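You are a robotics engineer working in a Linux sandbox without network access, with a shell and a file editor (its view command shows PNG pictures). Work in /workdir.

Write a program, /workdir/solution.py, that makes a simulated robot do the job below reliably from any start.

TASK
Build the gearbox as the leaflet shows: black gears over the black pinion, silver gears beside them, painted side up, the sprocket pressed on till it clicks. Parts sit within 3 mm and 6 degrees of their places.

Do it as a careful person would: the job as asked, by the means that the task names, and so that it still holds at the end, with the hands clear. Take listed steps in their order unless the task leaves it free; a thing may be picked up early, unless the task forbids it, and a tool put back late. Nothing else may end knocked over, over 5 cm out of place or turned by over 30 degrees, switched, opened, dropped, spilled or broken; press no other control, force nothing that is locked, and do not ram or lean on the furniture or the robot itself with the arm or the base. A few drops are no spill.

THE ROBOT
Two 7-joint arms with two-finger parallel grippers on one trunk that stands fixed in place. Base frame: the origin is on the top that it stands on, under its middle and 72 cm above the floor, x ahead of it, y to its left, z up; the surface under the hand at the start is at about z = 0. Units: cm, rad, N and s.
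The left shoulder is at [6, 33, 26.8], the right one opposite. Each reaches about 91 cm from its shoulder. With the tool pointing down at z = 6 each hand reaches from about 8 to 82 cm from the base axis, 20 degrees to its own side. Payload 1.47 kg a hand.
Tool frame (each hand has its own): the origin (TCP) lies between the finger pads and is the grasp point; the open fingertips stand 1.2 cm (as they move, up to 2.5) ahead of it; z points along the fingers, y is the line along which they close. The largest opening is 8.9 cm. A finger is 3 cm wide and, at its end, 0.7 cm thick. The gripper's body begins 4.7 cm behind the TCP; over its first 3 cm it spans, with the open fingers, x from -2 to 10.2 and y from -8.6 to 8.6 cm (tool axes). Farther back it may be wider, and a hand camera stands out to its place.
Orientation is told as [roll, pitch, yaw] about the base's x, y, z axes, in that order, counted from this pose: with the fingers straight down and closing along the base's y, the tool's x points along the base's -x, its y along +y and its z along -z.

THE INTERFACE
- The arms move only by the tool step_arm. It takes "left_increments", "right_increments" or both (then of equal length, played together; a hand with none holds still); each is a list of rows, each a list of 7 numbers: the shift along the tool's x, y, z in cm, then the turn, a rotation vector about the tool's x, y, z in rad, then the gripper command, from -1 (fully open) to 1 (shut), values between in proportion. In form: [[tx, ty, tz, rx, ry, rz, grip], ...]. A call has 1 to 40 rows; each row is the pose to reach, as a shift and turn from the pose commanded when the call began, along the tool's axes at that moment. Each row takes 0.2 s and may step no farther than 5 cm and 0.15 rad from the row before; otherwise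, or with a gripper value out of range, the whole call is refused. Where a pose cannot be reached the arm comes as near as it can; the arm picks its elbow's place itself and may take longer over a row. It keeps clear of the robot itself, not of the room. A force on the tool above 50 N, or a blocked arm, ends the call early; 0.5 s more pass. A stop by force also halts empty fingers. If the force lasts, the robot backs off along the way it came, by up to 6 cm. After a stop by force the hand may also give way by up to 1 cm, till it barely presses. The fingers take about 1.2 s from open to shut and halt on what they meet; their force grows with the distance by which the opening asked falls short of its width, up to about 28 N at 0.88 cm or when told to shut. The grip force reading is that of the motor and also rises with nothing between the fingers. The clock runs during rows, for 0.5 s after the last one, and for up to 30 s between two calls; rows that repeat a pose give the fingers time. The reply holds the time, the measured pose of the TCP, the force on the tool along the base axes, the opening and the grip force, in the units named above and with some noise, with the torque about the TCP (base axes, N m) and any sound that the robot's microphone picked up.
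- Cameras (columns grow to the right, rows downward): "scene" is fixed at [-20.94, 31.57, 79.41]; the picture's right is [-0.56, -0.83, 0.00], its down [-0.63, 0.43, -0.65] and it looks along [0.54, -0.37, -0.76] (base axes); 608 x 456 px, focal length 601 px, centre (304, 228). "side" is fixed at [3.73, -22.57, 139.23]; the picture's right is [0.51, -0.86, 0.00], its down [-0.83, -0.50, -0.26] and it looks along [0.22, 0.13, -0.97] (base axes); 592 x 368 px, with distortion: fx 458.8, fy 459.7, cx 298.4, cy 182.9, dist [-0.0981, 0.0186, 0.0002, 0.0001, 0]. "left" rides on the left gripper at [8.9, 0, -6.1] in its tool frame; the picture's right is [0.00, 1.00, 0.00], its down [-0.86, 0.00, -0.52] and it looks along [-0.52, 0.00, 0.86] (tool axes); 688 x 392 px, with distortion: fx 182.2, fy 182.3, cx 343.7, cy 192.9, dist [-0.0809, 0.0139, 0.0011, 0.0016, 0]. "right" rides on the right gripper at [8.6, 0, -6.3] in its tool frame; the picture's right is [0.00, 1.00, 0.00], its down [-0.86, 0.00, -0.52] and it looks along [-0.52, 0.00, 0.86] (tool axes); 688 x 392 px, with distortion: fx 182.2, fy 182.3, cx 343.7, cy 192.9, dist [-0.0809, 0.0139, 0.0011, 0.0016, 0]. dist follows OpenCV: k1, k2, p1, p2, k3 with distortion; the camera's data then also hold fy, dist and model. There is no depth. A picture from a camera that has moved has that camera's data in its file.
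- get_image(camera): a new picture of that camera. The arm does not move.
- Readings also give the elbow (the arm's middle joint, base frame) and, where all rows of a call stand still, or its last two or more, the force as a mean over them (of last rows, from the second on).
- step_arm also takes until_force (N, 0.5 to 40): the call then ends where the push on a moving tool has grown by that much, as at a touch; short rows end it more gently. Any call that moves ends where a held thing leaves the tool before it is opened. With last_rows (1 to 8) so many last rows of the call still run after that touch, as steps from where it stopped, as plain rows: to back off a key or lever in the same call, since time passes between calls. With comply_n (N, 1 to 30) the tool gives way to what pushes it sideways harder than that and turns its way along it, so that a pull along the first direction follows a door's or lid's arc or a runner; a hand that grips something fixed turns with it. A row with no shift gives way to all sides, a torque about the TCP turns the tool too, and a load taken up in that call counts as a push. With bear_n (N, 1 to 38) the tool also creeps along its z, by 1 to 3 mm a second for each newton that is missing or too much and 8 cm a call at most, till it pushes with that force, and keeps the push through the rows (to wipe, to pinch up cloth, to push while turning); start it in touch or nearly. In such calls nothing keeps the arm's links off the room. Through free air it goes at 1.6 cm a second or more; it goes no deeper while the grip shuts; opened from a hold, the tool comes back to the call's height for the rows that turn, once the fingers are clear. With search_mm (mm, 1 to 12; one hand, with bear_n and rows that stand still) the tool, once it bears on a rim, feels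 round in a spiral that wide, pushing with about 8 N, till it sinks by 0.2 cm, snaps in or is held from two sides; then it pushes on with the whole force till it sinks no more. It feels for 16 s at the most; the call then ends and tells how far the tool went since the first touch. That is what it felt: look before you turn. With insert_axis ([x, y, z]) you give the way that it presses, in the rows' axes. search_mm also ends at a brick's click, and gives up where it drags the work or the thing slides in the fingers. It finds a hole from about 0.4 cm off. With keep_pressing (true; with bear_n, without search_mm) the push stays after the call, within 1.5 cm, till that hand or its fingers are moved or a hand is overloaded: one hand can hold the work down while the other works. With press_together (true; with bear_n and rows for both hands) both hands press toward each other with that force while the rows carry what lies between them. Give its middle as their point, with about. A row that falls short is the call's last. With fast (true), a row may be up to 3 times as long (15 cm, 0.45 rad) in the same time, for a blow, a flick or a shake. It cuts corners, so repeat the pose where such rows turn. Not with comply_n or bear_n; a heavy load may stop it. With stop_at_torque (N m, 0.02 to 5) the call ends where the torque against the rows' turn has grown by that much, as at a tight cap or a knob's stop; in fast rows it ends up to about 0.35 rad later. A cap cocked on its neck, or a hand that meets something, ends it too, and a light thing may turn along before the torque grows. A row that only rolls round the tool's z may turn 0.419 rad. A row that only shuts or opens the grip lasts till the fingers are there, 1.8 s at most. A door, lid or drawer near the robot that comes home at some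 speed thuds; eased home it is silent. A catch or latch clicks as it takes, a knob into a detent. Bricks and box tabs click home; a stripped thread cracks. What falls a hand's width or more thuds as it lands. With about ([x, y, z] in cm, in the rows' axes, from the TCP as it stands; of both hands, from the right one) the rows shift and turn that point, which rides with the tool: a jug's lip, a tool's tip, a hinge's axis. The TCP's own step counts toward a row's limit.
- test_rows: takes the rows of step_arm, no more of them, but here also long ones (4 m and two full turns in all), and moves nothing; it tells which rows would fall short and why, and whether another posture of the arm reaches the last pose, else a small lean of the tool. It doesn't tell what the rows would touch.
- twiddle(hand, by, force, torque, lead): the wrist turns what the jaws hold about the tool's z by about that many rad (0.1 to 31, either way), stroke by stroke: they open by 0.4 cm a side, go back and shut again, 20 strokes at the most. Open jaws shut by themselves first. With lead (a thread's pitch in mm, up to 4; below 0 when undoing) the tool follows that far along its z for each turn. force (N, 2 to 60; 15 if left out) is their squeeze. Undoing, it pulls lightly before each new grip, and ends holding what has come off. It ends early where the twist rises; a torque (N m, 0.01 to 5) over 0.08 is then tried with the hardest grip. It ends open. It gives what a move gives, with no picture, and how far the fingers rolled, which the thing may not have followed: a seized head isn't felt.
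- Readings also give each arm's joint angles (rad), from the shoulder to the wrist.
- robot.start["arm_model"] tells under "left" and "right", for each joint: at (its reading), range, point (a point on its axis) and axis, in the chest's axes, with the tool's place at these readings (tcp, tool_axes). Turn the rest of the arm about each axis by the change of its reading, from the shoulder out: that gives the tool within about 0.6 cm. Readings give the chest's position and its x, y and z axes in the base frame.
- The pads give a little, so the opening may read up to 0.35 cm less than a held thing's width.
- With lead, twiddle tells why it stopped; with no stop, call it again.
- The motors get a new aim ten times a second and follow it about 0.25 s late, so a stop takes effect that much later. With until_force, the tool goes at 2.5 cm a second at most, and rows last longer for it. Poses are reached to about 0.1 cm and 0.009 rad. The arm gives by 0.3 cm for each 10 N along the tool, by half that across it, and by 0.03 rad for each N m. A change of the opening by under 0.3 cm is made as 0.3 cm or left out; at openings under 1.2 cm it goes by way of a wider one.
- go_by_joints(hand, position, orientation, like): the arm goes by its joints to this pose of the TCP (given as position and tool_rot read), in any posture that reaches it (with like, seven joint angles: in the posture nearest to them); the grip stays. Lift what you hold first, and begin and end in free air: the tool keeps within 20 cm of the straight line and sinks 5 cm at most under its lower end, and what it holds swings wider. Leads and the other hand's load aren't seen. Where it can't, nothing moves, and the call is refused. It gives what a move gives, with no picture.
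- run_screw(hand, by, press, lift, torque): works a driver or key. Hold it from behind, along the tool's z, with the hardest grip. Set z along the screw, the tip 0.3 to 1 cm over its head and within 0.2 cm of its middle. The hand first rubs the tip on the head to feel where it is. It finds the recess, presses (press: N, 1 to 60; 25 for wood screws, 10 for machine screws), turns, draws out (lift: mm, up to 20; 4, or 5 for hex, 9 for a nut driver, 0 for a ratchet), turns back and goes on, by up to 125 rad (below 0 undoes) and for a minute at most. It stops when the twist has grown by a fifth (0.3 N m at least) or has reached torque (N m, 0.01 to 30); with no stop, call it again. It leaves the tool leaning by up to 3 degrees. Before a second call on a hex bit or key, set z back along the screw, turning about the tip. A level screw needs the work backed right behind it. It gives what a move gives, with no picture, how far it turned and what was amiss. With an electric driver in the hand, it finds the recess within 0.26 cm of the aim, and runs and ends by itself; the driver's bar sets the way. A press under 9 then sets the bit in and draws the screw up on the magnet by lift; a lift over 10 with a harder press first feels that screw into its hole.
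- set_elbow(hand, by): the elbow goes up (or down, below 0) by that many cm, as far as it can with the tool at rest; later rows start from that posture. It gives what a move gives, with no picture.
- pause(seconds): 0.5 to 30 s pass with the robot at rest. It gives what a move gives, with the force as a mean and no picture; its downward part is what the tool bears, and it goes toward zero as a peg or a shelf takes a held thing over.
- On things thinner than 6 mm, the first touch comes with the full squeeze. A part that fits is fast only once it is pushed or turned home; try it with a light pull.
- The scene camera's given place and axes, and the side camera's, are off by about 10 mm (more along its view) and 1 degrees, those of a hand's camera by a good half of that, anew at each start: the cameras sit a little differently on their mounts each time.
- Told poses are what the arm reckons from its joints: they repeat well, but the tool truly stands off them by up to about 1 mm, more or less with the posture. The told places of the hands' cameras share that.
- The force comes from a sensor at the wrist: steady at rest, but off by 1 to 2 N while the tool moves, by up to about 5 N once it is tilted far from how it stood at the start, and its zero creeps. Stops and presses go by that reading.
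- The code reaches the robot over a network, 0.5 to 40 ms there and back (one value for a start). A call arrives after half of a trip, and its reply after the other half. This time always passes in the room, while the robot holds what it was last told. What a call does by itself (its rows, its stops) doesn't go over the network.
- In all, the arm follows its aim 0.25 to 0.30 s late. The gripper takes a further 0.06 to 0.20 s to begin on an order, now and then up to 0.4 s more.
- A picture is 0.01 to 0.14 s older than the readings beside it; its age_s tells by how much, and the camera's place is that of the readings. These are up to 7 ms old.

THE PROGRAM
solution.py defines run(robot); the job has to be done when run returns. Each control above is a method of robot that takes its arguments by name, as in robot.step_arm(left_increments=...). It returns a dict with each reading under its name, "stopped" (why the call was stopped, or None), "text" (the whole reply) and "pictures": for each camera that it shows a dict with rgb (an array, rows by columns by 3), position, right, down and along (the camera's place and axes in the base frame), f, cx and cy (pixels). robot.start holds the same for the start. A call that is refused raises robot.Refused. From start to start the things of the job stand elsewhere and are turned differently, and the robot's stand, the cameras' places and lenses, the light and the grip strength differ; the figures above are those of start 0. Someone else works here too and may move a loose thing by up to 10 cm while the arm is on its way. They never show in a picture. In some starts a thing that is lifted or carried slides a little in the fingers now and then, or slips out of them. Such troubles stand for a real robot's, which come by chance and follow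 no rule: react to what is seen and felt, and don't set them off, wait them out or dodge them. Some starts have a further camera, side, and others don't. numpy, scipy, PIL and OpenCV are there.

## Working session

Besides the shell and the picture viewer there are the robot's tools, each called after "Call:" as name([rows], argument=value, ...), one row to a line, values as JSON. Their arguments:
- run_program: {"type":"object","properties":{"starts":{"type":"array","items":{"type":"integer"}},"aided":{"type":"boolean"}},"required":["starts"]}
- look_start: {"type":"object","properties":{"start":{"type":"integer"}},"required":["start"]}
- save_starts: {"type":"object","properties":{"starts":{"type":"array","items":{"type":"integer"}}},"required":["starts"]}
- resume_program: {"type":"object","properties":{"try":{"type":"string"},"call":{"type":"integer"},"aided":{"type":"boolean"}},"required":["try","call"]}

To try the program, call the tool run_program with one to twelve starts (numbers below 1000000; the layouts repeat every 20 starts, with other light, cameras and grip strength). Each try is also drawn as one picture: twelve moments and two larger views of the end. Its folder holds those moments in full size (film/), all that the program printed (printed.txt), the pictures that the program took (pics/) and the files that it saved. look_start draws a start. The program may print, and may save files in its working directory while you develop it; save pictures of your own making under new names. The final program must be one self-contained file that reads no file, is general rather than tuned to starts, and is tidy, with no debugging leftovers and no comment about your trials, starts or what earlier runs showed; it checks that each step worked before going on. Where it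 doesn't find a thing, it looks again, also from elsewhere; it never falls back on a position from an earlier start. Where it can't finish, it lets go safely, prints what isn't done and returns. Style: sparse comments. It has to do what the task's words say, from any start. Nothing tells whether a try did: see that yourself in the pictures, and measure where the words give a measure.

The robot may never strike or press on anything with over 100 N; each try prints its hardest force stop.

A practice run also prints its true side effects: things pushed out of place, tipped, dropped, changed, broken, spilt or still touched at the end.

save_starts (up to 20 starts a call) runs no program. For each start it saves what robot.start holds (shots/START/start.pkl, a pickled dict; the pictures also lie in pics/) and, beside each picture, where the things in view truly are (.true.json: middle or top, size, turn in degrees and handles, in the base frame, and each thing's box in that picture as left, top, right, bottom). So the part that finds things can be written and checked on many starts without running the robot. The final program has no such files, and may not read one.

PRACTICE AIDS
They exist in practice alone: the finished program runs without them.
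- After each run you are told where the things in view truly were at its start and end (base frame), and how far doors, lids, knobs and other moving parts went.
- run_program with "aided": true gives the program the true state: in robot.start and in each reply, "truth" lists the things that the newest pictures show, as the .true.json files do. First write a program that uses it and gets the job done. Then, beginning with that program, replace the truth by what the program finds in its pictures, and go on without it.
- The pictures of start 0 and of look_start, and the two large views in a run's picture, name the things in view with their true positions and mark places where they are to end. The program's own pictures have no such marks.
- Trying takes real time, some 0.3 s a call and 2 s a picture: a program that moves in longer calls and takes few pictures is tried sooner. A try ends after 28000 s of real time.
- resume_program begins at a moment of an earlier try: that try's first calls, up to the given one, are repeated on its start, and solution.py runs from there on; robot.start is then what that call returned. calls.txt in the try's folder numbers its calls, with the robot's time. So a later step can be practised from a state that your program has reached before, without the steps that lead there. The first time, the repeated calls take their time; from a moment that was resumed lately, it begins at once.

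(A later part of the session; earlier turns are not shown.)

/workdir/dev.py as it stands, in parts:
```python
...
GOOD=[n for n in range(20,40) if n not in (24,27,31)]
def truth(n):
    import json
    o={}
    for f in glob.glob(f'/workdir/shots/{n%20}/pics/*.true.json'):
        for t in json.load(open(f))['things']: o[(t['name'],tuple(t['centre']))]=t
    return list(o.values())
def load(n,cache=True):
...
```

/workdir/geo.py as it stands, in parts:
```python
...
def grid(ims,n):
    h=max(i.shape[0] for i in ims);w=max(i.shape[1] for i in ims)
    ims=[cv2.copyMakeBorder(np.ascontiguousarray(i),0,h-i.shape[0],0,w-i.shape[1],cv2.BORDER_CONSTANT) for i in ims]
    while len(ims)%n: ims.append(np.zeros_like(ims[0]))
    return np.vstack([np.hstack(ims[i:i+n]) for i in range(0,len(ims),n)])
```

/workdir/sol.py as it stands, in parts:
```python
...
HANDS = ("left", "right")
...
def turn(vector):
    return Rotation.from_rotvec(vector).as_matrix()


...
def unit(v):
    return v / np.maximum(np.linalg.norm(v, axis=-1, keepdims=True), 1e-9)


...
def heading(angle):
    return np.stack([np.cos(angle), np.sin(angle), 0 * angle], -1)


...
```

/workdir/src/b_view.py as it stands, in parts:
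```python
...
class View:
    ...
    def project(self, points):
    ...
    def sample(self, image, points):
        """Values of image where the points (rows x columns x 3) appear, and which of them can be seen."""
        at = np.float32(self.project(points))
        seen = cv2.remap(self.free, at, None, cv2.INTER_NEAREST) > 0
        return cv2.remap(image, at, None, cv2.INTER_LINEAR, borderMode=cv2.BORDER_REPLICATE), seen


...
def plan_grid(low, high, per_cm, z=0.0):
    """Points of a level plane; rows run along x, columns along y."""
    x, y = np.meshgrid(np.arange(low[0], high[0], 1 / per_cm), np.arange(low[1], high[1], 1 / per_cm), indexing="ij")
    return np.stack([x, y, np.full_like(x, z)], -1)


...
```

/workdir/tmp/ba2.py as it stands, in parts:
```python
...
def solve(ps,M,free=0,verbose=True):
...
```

View /workdir/tmp/m1.png

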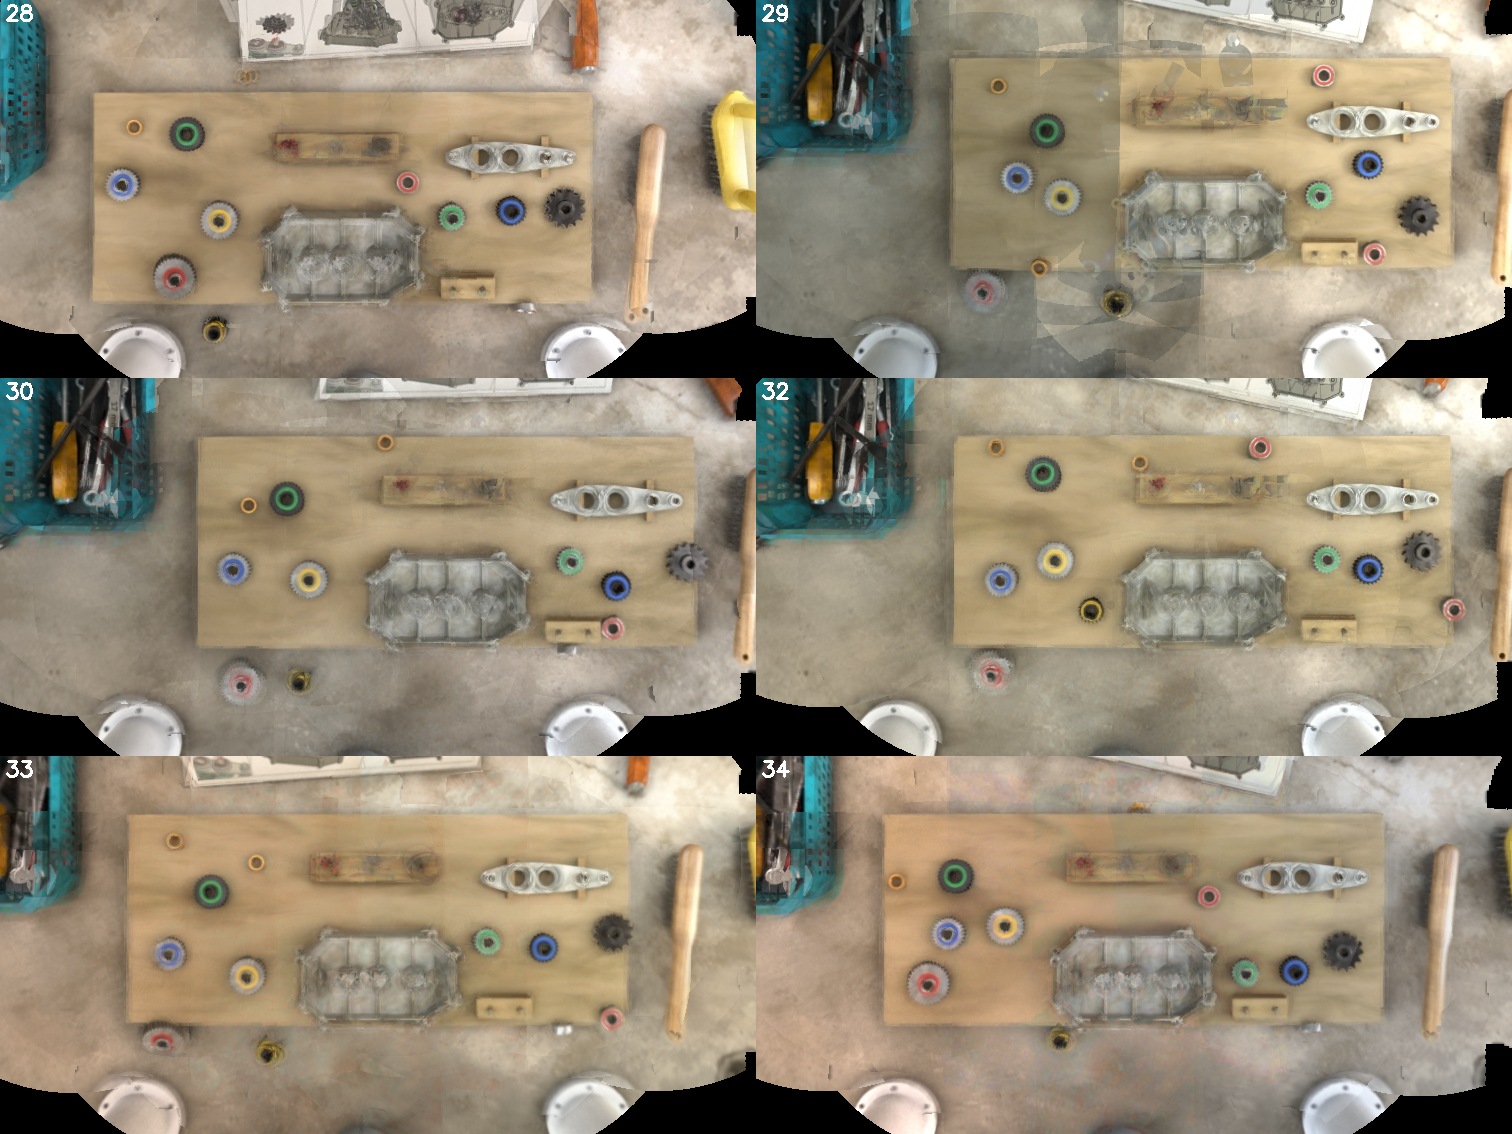

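```bash
cd /workdir && cat > t.py <<'EOF'
from dev import *
W=[]
for n in GOOD:
    V,M=load(n)
    for h in HANDS:
        px=[]
        for v in V[h]:
            im,ok=v.sample(v.rgb,plan_grid((12,-45),(55,40),1,1.5));px.append(im[ok])
        px=np.concatenate(px).astype(float)+1
        b=px[:,2]/px[:,1]
        w=np.median(px[b<np.quantile(b,0.45)],0)
        white=np.median(np.concatenate([v.rgb[360:385,300:390].reshape(-1,3) for v in V[h]]),0)
        W.append(np.r_[w,white])
W=np.array(W);print(W.mean(0),W.std(0));print(np.log(W[:,[0,2]]/W[:,1:2]).std(0),np.log(W[:,[0,2]]/W[:,1:2]/W[:,[3,5]]*W[:,4:5]).std(0),W[:,1].min(),W[:,1].max())
ims=[]
L=pickle.load(open('runs/005_start0/log.pkl','rb'))+pickle.load(open('runs/006_start0/log.pkl','rb'))+pickle.load(open('runs/018_start0/log.pkl','rb'))
seen=set()
for t,c,p,r in L:
    if (t.endswith('grip') or t=='held') and t not in seen and c!='scene':
        seen.add(t);ims.append(cv2.resize(p['rgb'][130:290,274:414,::-1],None,fx=2,fy=2,interpolation=cv2.INTER_CUBIC))
print(seen);cv2.imwrite('tmp/a.png',grid(ims,5))
EOF
python3 t.py
```

```text
[174.26 152.15 115.   171.57 165.65 155.16] [13.57 11.29  8.91 29.18 27.94 29.15]
[0.03 0.04] [0.03 0.03] 123.0 179.0
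{'green ringed black grip', 'red ringed grip', 'spacer grip', 'drum grip', 'pinion grip', 'dowel grip', 'bearing grip', 'sprocket grip', 'plain grip', 'yellow ringed black grip', 'yellow ringed silver grip', 'bridge grip', 'green ringed silver grip', 'held', 'blue ringed silver grip', 'blue ringed black grip'}
```

View /workdir/tmp/a.png

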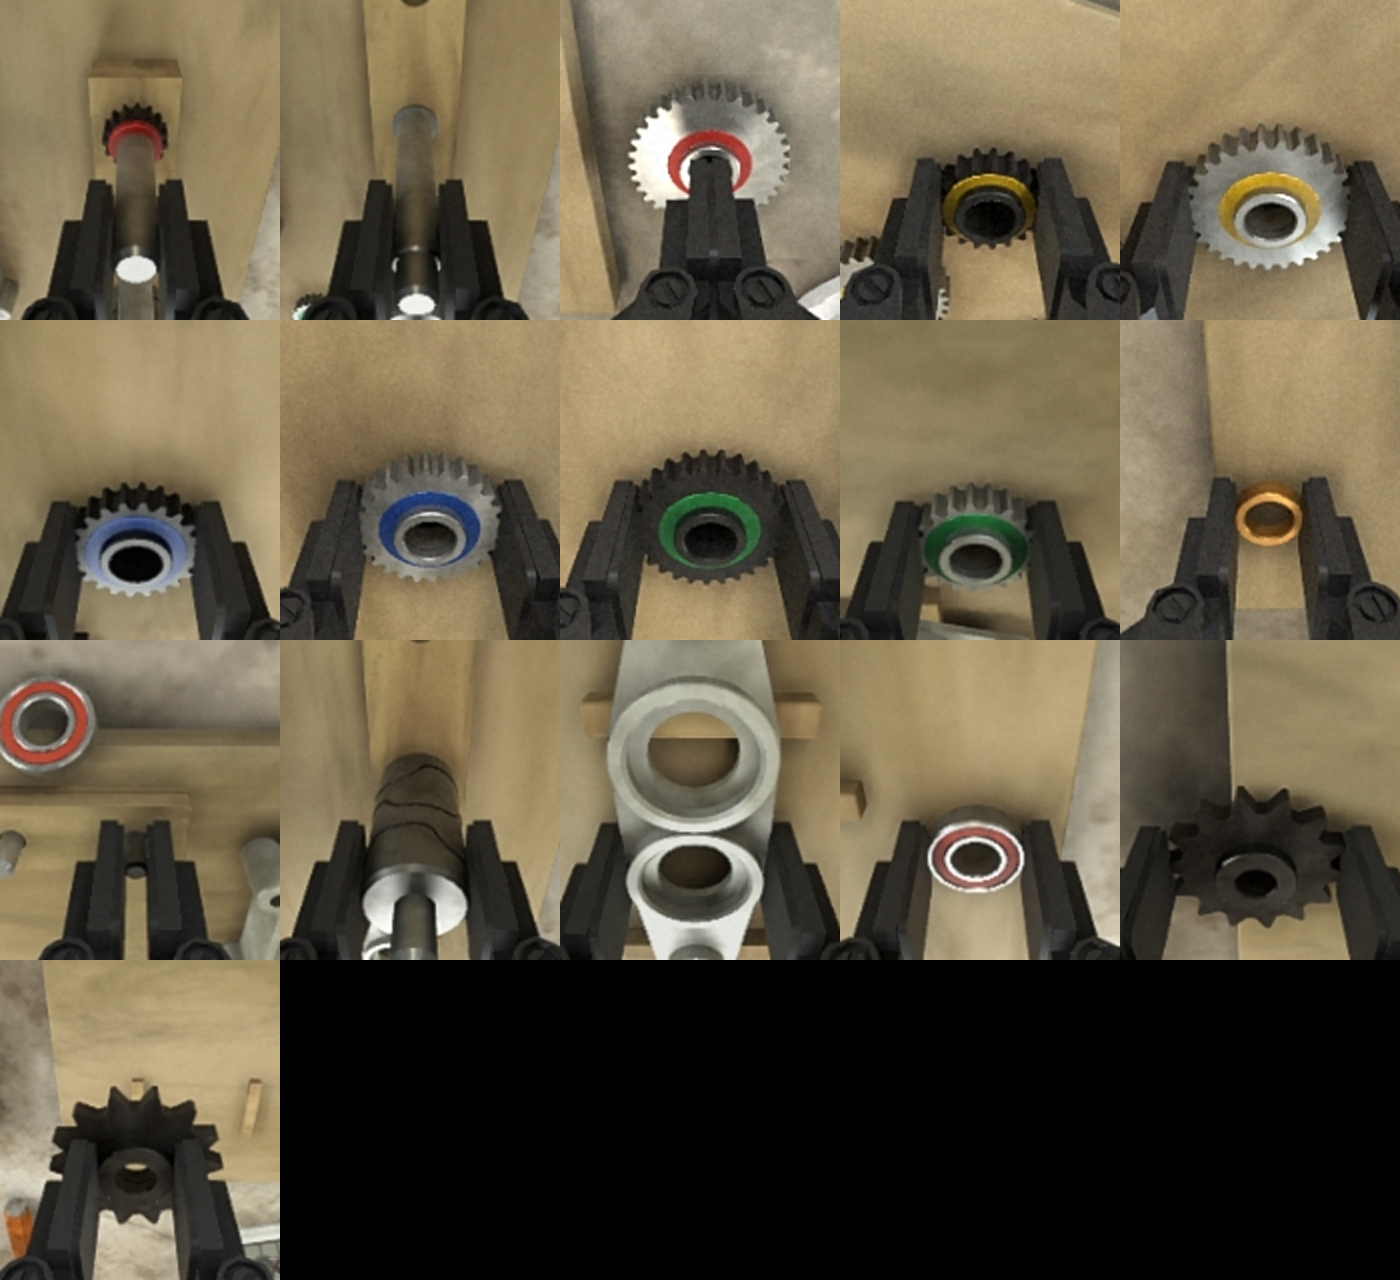

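```bash
cd /workdir && cat > src/c_shapes.py <<'EOF'

# ---------------------------------------------------------------- shapes of the parts

COLOURS = {
    "ground": (174, 152, 115), "steel": (150, 146, 138), "steel side": (105, 98, 88), "black": (62, 58, 55),
    "black side": (38, 35, 32), "hole": (58, 50, 40), "through": (80, 68, 50), "red": (185, 72, 62),
    "yellow": (200, 165, 65), "blue": (55, 85, 165), "green": (55, 130, 75), "bronze": (190, 135, 70),
    "bronze side": (125, 88, 42), "race": (170, 164, 155), "cast": (170, 167, 152), "cast side": (135, 130, 115),
    "floor": (150, 146, 130), "drum side": (66, 60, 52), "end": (150, 146, 138), "bore": (45, 42, 38)}
LABELS = {name: i for i, name in enumerate(COLOURS)}
PALETTE = np.float32(list(COLOURS.values()))
CIRCLE = heading(np.linspace(0, 2 * np.pi, 28, endpoint=False)) * 1.004


def ring(radius, z, x=0.0, y=0.0):
    return CIRCLE * radius + (x, y, z)


class Shape:
    """Stacked cylinders and holes about the z axis of a part; its origin is the middle of its foot."""

    def __init__(self, solids, holes=(), rim=0.5):
        self.rim = rim
        self.solids = [self.prism(*solid) for solid in solids]
        self.holes = [self.prism(*hole) for hole in holes]
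        self.points = np.concatenate([np.r_[low, high] for low, high, _, _ in self.solids])
        self.height = self.points[:, 2].max()
        self.radius = np.hypot(*self.points[:, :2].T).max()

    @staticmethod
    def prism(circles, z0, z1, side, face):
        circles = [(circles,)] if np.isscalar(circles) else circles
        low, high = (np.concatenate([ring(c[0], z, *c[1:]) for c in circles]) for z in (z0, z1))
        return low, high, LABELS[side], LABELS[face]

    def outlines(self, view, pose):
        """(convex polygon in the picture, label) from back to front."""
        place, axes = pose
        eye = (view.origin - place) @ axes
        prisms = sorted(self.solids, key=lambda s: -abs((s[0][0, 2] + s[1][0, 2]) / 2 - eye[2])) + self.holes
        pixels = np.float32(view.project(place + np.concatenate([np.r_[p[0], p[1]] for p in prisms]) @ axes.T))
        drawn, at = [], 0
        for i, (low, high, side, face) in enumerate(prisms):
            far, near = pixels[at:at + len(low)], pixels[at + len(low):at + 2 * len(low)]
            at += 2 * len(low)
            if eye[2] < low[0, 2]:
                far, near = near, far
            end_seen = not low[0, 2] < eye[2] < high[0, 2]
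            if i < len(self.solids):
                drawn.append((cv2.convexHull(np.r_[far, near]), side))
                if end_seen:
                    drawn.append((cv2.convexHull(near), face))
            elif end_seen:
                drawn.append((cv2.convexHull(near), side))
                area, both = cv2.intersectConvexConvex(cv2.convexHull(near), cv2.convexHull(far))
                if area > 0:
                    drawn.append((both, face))
        return drawn


def gear_shape(paint, body, width):
    face, side = ("black", "black side") if body == "black" else ("steel", "steel side")
    return Shape([(width / 2 + 0.05, 0.0, 1.05, side, face), (min(1.57, width / 2 - 0.08), 1.05, 1.06, paint, paint),
                  (1.12, 1.05, 1.4, side, face)], [(0.77, 0.0, 1.4, "hole", "through")])


GEAR_WIDTHS = {("red", "silver"): 5.6, ("yellow", "black"): 3.1, ("yellow", "silver"): 4.9, ("blue", "black"): 3.7,
               ("blue", "silver"): 4.3, ("green", "black"): 4.5, ("green", "silver"): 3.5}
# Places along the case's axis, from the plain shaft's bore.
PINION_AT, DRUM_AT, POSTS_AT = 4.2, -5.0, (8.2, -8.2)
LUGS = [(7.5, -6.39), (-7.5, -6.43), (11.0, -3.08), (-11.0, -3.5), (11.0, 3.5), (-11.0, 3.1), (8.1, 6.21), (-6.1, 6.2)]

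SHAPES = {f"{paint} {body} gear": gear_shape(paint, body, width) for (paint, body), width in GEAR_WIDTHS.items()}
SHAPES["spacer"] = Shape([(1.1, 0, 0.7, "bronze side", "bronze")], [(0.78, 0, 0.7, "hole", "through")])
SHAPES["bearing"] = Shape([(1.6, 0.02, 0.88, "steel side", "race"), (1.38, 0.01, 0.02, "red", "red"),
                           (1.38, 0.88, 0.89, "red", "red"), (0.97, 0, 0.01, "race", "race"),
                           (0.97, 0.89, 0.9, "race", "race")], [(0.74, 0, 0.9, "hole", "through")])
SHAPES["sprocket"] = Shape([(2.55, 0, 0.6, "black side", "black"), (1.3, 0.6, 1.1, "black side", "black")],
                           [(0.62, 0, 1.1, "bore", "through")])
SHAPES["dowel"] = Shape([(0.4, 0, 2.2, "steel side", "end")], rim=0.35)
SHAPES["pinion shaft"] = Shape([(0.55, 0, 1.7, "steel side", "end"), (1.25, 1.7, 2.9, "black side", "black"),
                                (1.05, 2.9, 3.3, "red", "red"), (0.7, 3.3, 9.4, "steel side", "end")])
SHAPES["plain shaft"] = Shape([(0.55, 0, 1.6, "steel side", "end"), (1.05, 1.6, 2.0, "steel side", "steel"),
                               (0.7, 2.0, 9.4, "steel side", "steel"), (0.55, 9.4, 10.8, "steel side", "end")])
SHAPES["shift drum"] = Shape([(0.55, 0, 1.7, "steel side", "end"), (1.6, 1.7, 7.8, "drum side", "steel"),
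                              (0.6, 7.8, 9.8, "steel side", "end")])
SHAPES["bridge"] = Shape(
    [([(0.85, 8.2), (2.0, 4.2), (2.0, 0), (0.85, -8.2)], 0, 0.5, "cast side", "floor")]
    + [([(r, x)], 0.5, 0.9, "cast side", "cast") for r, x in ((0.9, 8.2), (2.07, 4.2), (2.07, 0), (1.1, -5), (0.9, -8.2))],
    [([(1.63, x)], 0.35, 0.9, "cast side", "floor") for x in (4.2, 0)]
    + [([(1.16, x)], 0, 0.35, "cast side", "through") for x in (4.2, 0)]
    + [([(r, x)], 0, 0.9, "hole", "through") for r, x in ((0.45, 8.2), (0.7, -5), (0.45, -8.2))])
SHAPES["case"] = Shape([([(0.72, *lug)], 2.5, 2.5, "cast", "cast") for lug in LUGS]
                       + [([(0.27, *lug)], 2.55, 2.55, "bore", "bore") for lug in LUGS], rim=0.0)

EOF
cat > src/d_match.py <<'EOF'

# ---------------------------------------------------------------- matching shapes to pictures

# Brightness counts for less than hue, as metal may glare or go dark.
TONES = np.float32([[0.15, 1, 0.5], [0.15, -1, 0.5], [0.15, 0, -1]])


def wood_gain(views):
    """Channel gains that give the board its usual colour."""
    pixels = []
    for view in views:
        colours, seen = view.sample(view.rgb, plan_grid(view.tcp[:2] - 15, view.tcp[:2] + 15, 2, 1.5))
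        pixels.append(colours[seen] + 1.0)
    pixels = np.concatenate(pixels)
    blueness = pixels[:, 2] / pixels[:, 1]
    return np.float32(PALETTE[0] / np.median(pixels[blueness < np.quantile(blueness, 0.45)], 0))


class Patch:
    """The piece of a view round a shape's pose, where drawings of the shape are compared with it."""

    def __init__(self, view, shape, pose, slack):
        self.view, self.shape = view, shape
        corners = view.project(pose[0] + shape.points @ pose[1].T)
        self.scale = view.focal[0] / max((pose[0] - view.origin) @ view.axes[:, 2], 5.0)
        self.pad = int(self.scale * (slack + 0.6)) + 2
        size = np.array(view.free.shape[::-1])
        self.low = np.clip(np.int32(corners.min(0)) - self.pad, 0, size)
        self.high = np.clip(np.int32(corners.max(0)) + self.pad + 1, 0, size)
        window = np.s_[self.low[1]:self.high[1], self.low[0]:self.high[0]]
        self.colours = view.rgb[window] * view.gain
        self.free = np.float32(view.free[window])
        self.usable = self.free.sum() > 60 and min(self.free.shape) > 8

    def labels(self, pose, fine):
        image = np.zeros(fine * np.array(self.free.shape), np.uint8)
        for polygon, label in self.shape.outlines(self.view, pose):
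            corners = ((polygon.reshape(-1, 2) - self.low + 0.5) * fine - 0.5) * 16
            cv2.fillConvexPoly(image, np.int32(corners.round()), label, cv2.LINE_8, 4)
        return image

    def shrink(self, image, blur):
        return cv2.GaussianBlur(cv2.resize(image, self.free.shape[::-1], interpolation=cv2.INTER_AREA), (0, 0), blur)

    def draw(self, labels, palette, blur=0.7):
        return self.shrink(np.take(palette, labels, axis=0), blur)

    def region(self, labels):
        """Weights: the shape and a rim round it, as far as the fingers leave them in sight."""
        inside = np.uint8(cv2.resize(np.uint8(labels > 0) * 255, self.free.shape[::-1],
                                     interpolation=cv2.INTER_AREA) < 128)
        return self.free * (cv2.distanceTransform(inside, cv2.DIST_L2, 3) <= self.shape.rim * self.scale)

    def detail(self, image, weights):
        """An image less its local mean."""
        width = max(2.5, 0.9 * self.scale)
        mean = cv2.GaussianBlur(image * weights[..., None], (0, 0), width).reshape(image.shape)
        return image - mean / (cv2.GaussianBlur(weights, (0, 0), width)[..., None] + 1e-4)

    def likeness(self, pose):
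        """For each shift of the drawing by up to pad pixels, how alike it is to the picture (1 at best)."""
        labels = self.labels(pose, 2)
        weights = self.region(labels)
        if weights.sum() < 20:
            return None
        palette = PALETTE.copy()
        palette[0] = np.median(self.colours[self.free > 0][::3], 0)
        drawing = self.detail(self.draw(labels, palette) @ TONES, np.ones_like(weights)) * weights[..., None]
        picture = self.detail(self.colours @ TONES, self.free) * self.free[..., None]
        picture = cv2.copyMakeBorder(picture, *[self.pad] * 4, cv2.BORDER_CONSTANT)
        rows, columns = np.nonzero(weights)
        r0, r1, c0, c1 = rows.min(), rows.max() + 1, columns.min(), columns.max() + 1
        picture = picture[r0:r1 + 2 * self.pad, c0:c1 + 2 * self.pad]
        common = cv2.matchTemplate(picture, drawing[r0:r1, c0:c1], cv2.TM_CCORR)
        energy = cv2.matchTemplate((picture ** 2).sum(2), weights[r0:r1, c0:c1], cv2.TM_CCORR)
        return 2 * common / (energy + (drawing ** 2).sum() + 1)

    def linearise(self, pose, nudged, blur):
        """Normal equations for the nudges, with the colours fitted anew; also the share explained."""
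        labels = self.labels(pose, 4)
        weights = self.region(labels)
        inside = weights > 0
        if inside.sum() < 20:
            return None
        used = np.flatnonzero(np.bincount(labels.ravel()))
        covers = np.stack([self.shrink(np.float32(labels == k), np.hypot(blur, 0.6)) for k in used], -1)
        picture = cv2.GaussianBlur(self.colours, (0, 0), blur) @ TONES
        expected = PALETTE[used] @ TONES
        basis = covers[inside]
        palette = np.zeros_like(PALETTE)
        palette[used] = expected + np.linalg.solve(basis.T @ basis + 0.5 * np.eye(len(used)),
                                                   basis.T @ (picture[inside] - basis @ expected))
        drawing = np.float32(covers @ palette[used])
        error = self.detail(picture - drawing, weights)[inside]
        size = (error ** 2).sum(1)
        noise = np.median(size) + 4
        trust = np.repeat(1 / (1 + size / (4 * noise)), 3) / noise
        slopes = np.stack([self.detail(self.draw(self.labels(other, 4), palette, np.hypot(blur, 0.6)) - drawing,
                                       weights)[inside].ravel() for other in nudged] or [0 * trust], 1)
        explained = 1 - size.sum() / ((self.detail(picture, weights)[inside] ** 2).sum() + 4 * len(size))
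        return slopes.T @ (slopes * trust[:, None]), slopes.T @ (trust * error.ravel()), explained, palette


def best_views(views, point, count):
    """The views that show a point best."""
    ranked = []
    for view in views:
        column, row = np.int32(view.project(point))
        if 8 <= row < view.free.shape[0] and 8 <= column < view.free.shape[1] - 8 and view.free[row, column]:
            sight = point - view.origin
            ranked.append((np.linalg.norm(sight) / max(-unit(sight)[2], 0.05), view))
    return [view for _, view in sorted(ranked, key=lambda pair: pair[0])[:count]]


def scan(shape, views, pose, shifts):
    """How alike the views are to the shape at each shift (n x 3) of a pose."""
    middle = pose[0] + pose[1] @ shape.points.mean(0)
    scores = []
    for view in views:
        patch = Patch(view, shape, pose, 1.2 * np.linalg.norm(shifts, axis=1).max())
        likeness = patch.likeness(pose) if patch.usable else None
        if likeness is not None:
            moved = view.project(middle + shifts) - view.project(middle) + patch.pad
            scores.append(ndimage.map_coordinates(likeness, moved.T[::-1], order=1))
    return np.sum(scores, 0) / len(scores) if scores else np.zeros(len(shifts))


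def lattice(*axes):
    return np.stack(np.meshgrid(*axes, indexing="ij"), -1).reshape(-1, len(axes)).astype(float)


def span(half, step):
    return np.arange(-half, half + 1e-6, step)


def refine(shape, views, pose, shifts=(), turns=(), blurs=(1.5, 1.0, 0.6, 0.5, 0.5)):
    """Adjusts a pose along the given directions and about the given axes; returns it with the share explained."""
    patches = [patch for patch in (Patch(view, shape, pose, 0.6) for view in views) if patch.usable]
    middle = shape.points.mean(0)
    lever = max(shape.radius, shape.height / 2)
    moves = np.array([np.r_[0.05 * unit(np.array(d, float)), 0, 0, 0] for d in shifts]
                     + [np.r_[0, 0, 0, 0.06 / lever * unit(np.array(a, float))] for a in turns]).reshape(-1, 6)

    def moved(change):
        axes = turn(change[3:]) @ pose[1]
        return pose[0] + change[:3] + (pose[1] - axes) @ middle, axes

    terms = []
    for i, blur in enumerate(blurs):
        sign = (-1) ** i
        terms = [patch.linearise(pose, [moved(sign * move) for move in moves], blur) for patch in patches]
        terms = [term for term in terms if term is not None]
        if not terms:
            return pose, 0.0
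        if len(moves):
            step = np.linalg.solve(sum(t[0] for t in terms) + 0.05 * np.eye(len(moves)), sum(t[1] for t in terms))
            step *= 1.3 / max(1.0, abs(step).max() / 5)
            pose = moved(sign * step @ moves)
    refine.terms = terms
    return pose, float(np.mean([t[2] for t in terms]))

EOF
cat >> dev.py <<'EOF'
def loadg(n):
    V,M=load(n)
    for h in HANDS:
        g=wood_gain(V[h])
        for v in V[h]: v.gain=g
    return V['left']+V['right']
def tname(t):
    n=t['name'].replace(' ringed','')
    return {'bronze spacer':'spacer','ball bearing':'bearing','dowel pin':'dowel','drive sprocket':'sprocket','bearing plate':'bridge','gearbox case':'case'}.get(n,n)
def overlay(shape,view,pose,size=200):
    p=Patch(view,shape,pose,0.3)
    if not p.usable: return np.zeros((size,2*size,3),np.uint8)
    a=np.clip(p.colours,0,255).astype(np.uint8)[:,:,::-1];k=size/max(a.shape[:2])
    a=cv2.resize(a,None,fx=k,fy=k,interpolation=cv2.INTER_CUBIC)
    b=a.copy();l=cv2.resize(p.labels(pose,8),a.shape[1::-1],interpolation=cv2.INTER_NEAREST)
    e=(l!=np.roll(l,1,0))|(l!=np.roll(l,1,1));b[e]=(255,0,255)
    return np.hstack([a,b])
EOF
cat > t.py <<'EOF'
from dev import *
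from collections import defaultdict
E=defaultdict(list);C=defaultdict(list);ims=[]
I=np.eye(3)
for n in GOOD[:8]:
    V=loadg(n);T=truth(n)
    y0=[t for t in T if t['name']=='plain shaft'][0]['centre']
    T+=[dict(name='bridge',centre=[y0[0]-1.5,y0[1]-25,0],foot_top_z=[2.3],tilt=0),dict(name='case',centre=[y0[0]-15.5,y0[1]-1,0],foot_top_z=[1.5],tilt=0)]
    for t in T:
        if t['tilt']>3: continue
        k=tname(t);sh=SHAPES[k];R=turn([0,0,np.pi/2]) if k in('bridge','case') else I
        p=np.r_[t['centre'][:2],t['foot_top_z'][0]]
        vs=best_views(V,p+[0,0,sh.height/2],5)
        t0=time.time()
        sf=lattice(span(1.5,0.1),span(1.5,0.1),[0]);s=scan(sh,vs,(p,R),sf);t1=time.time()
        q,ex=refine(sh,vs,(p+sf[s.argmax()],R),I)
        E[k].append(np.r_[sf[s.argmax()][:2],s.max(),q[0]-p,ex,t1-t0,time.time()-t1])
        for term in refine.terms:
            for l,c in enumerate(term[3]):
                if c.any(): C[k,list(COLOURS)[l]].append(c@np.linalg.inv(TONES))
        if n==21: ims.append(overlay(sh,vs[0],q,150))
for k in E:
    e=np.array(E[k]);print(f'{k:20}',len(e),np.median(e,0),e.std(0)[:7],e[:,2].min().round(2))
for k in SHAPES: print(k,{l:tuple(np.median(C[k,l],0).round().astype(int).tolist()) for kk,l in C if kk==k and l!='ground'})
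cv2.imwrite('tmp/a.png',grid(ims,5))
EOF
python3 t.py
```

```text
pinion shaft         8 [ 0.    0.    0.76 -0.02  0.01  0.05  0.74  0.03  0.12] [0.05 0.05 0.03 0.04 0.07 0.05 0.04] 0.72
plain shaft          8 [ 0.    0.    0.58 -0.02  0.01 -0.01  0.58  0.03  0.12] [0.05 0.08 0.03 0.04 0.05 0.05 0.06] 0.54
red silver gear      8 [ 0.    0.    0.86 -0.01 -0.01 -0.01  0.87  0.02  0.11] [0.05 0.03 0.03 0.06 0.04 0.05 0.02] 0.8
yellow silver gear   8 [ 0.    0.    0.85 -0.03  0.01 -0.04  0.89  0.02  0.12] [0.05 0.04 0.02 0.04 0.04 0.04 0.02] 0.81
yellow black gear    8 [ 0.    0.    0.78 -0.03  0.01 -0.03  0.89  0.02  0.08] [0.03 0.03 0.04 0.04 0.04 0.03 0.06] 0.68
blue silver gear     8 [ 0.    0.    0.87 -0.03 -0.01 -0.05  0.92  0.02  0.11] [0.06 0.03 0.02 0.05 0.03 0.04 0.02] 0.83
blue black gear      8 [ 0.    0.    0.9   0.    0.01 -0.05  0.95  0.02  0.09] [0.05 0.09 0.01 0.06 0.1  0.03 0.01] 0.89
green silver gear    8 [ 0.    0.    0.84 -0.    0.01 -0.01  0.89  0.02  0.08] [0.03 0.07 0.02 0.05 0.09 0.04 0.02] 0.82
green black gear     8 [ 0.    0.    0.85 -0.05 -0.03 -0.03  0.9   0.03  0.12] [0.07 0.05 0.02 0.07 0.04 0.06 0.04] 0.8
spacer               15 [ 0.    0.    0.72 -0.02 -0.01 -0.02  0.85  0.02  0.06] [0.05 0.05 0.08 0.05 0.05 0.06 0.08] 0.48
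dowel                16 [-0.05  0.    0.66 -0.01  0.01 -0.06  0.64  0.01  0.04] [0.08 0.07 0.04 0.07 0.08 0.07 0.05] 0.53
bearing              13 [ 0.    0.    0.81 -0.   -0.05 -0.05  0.89  0.02  0.09] [0.07 0.07 0.03 0.06 0.08 0.05 0.03] 0.77
shift drum           8 [ 0.    0.    0.61 -0.04  0.01 -0.04  0.6   0.03  0.15] [0.05 0.05 0.03 0.05 0.06 0.04 0.04] 0.57
bridge               8 [ 0.    0.    0.58 -0.   -0.01 -0.1   0.71  0.04  0.26] [0.07 0.1  0.02 0.06 0.1  0.05 0.01] 0.55
case                 8 [ 0.    0.    0.65 -0.02 -0.01  0.02  0.7   0.08  0.61] [0.04 0.06 0.03 0.05 0.08 0.04 0.03] 0.6
red silver gear {'steel': (166, 162, 155), 'steel side': (70, 61, 53), 'hole': (62, 58, 51), 'through': (65, 58, 43), 'red': (191, 72, 67)}
yellow black gear {'black': (84, 75, 50), 'black side': (34, 26, 9), 'hole': (19, 18, 17), 'through': (65, 58, 50), 'yellow': (239, 200, 91)}
yellow silver gear {'steel': (163, 160, 151), 'steel side': (93, 86, 70), 'hole': (69, 64, 56), 'through': (65, 56, 44), 'yellow': (235, 197, 86)}
blue black gear {'black': (61, 64, 82), 'black side': (39, 35, 33), 'hole': (29, 26, 21), 'through': (65, 55, 40), 'blue': (85, 123, 214)}
blue silver gear {'steel': (179, 179, 179), 'steel side': (80, 76, 72), 'hole': (68, 63, 53), 'through': (67, 58, 45), 'blue': (78, 110, 186)}
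green black gear {'black': (77, 80, 72), 'black side': (42, 40, 32), 'hole': (26, 23, 20), 'through': (69, 61, 49), 'green': (91, 175, 110)}
green silver gear {'steel': (166, 175, 162), 'steel side': (79, 79, 65), 'hole': (73, 67, 59), 'through': (62, 51, 38), 'green': (86, 163, 101)}
spacer {'hole': (96, 64, 28), 'through': (110, 90, 66), 'bronze': (215, 165, 101), 'bronze side': (109, 76, 36)}
bearing {'steel side': (92, 80, 64), 'hole': (71, 64, 55), 'through': (85, 72, 56), 'red': (196, 110, 95), 'race': (204, 183, 178)}
sprocket {}
dowel {'steel side': (133, 114, 85), 'end': (174, 170, 161)}
pinion shaft {'steel side': (132, 114, 96), 'black': (70, 29, 29), 'black side': (46, 39, 28), 'red': (156, 63, 57), 'end': (187, 185, 176)}
plain shaft {'steel': (144, 139, 132), 'steel side': (130, 119, 102), 'end': (190, 187, 179)}
shift drum {'steel': (139, 134, 124), 'steel side': (107, 104, 98), 'drum side': (87, 76, 60), 'end': (198, 196, 188)}
bridge {'hole': (105, 103, 95), 'through': (105, 91, 67), 'cast': (224, 221, 213), 'cast side': (123, 120, 107), 'floor': (181, 179, 168)}
case {'cast': (204, 200, 188), 'bore': (64, 62, 59)}
```

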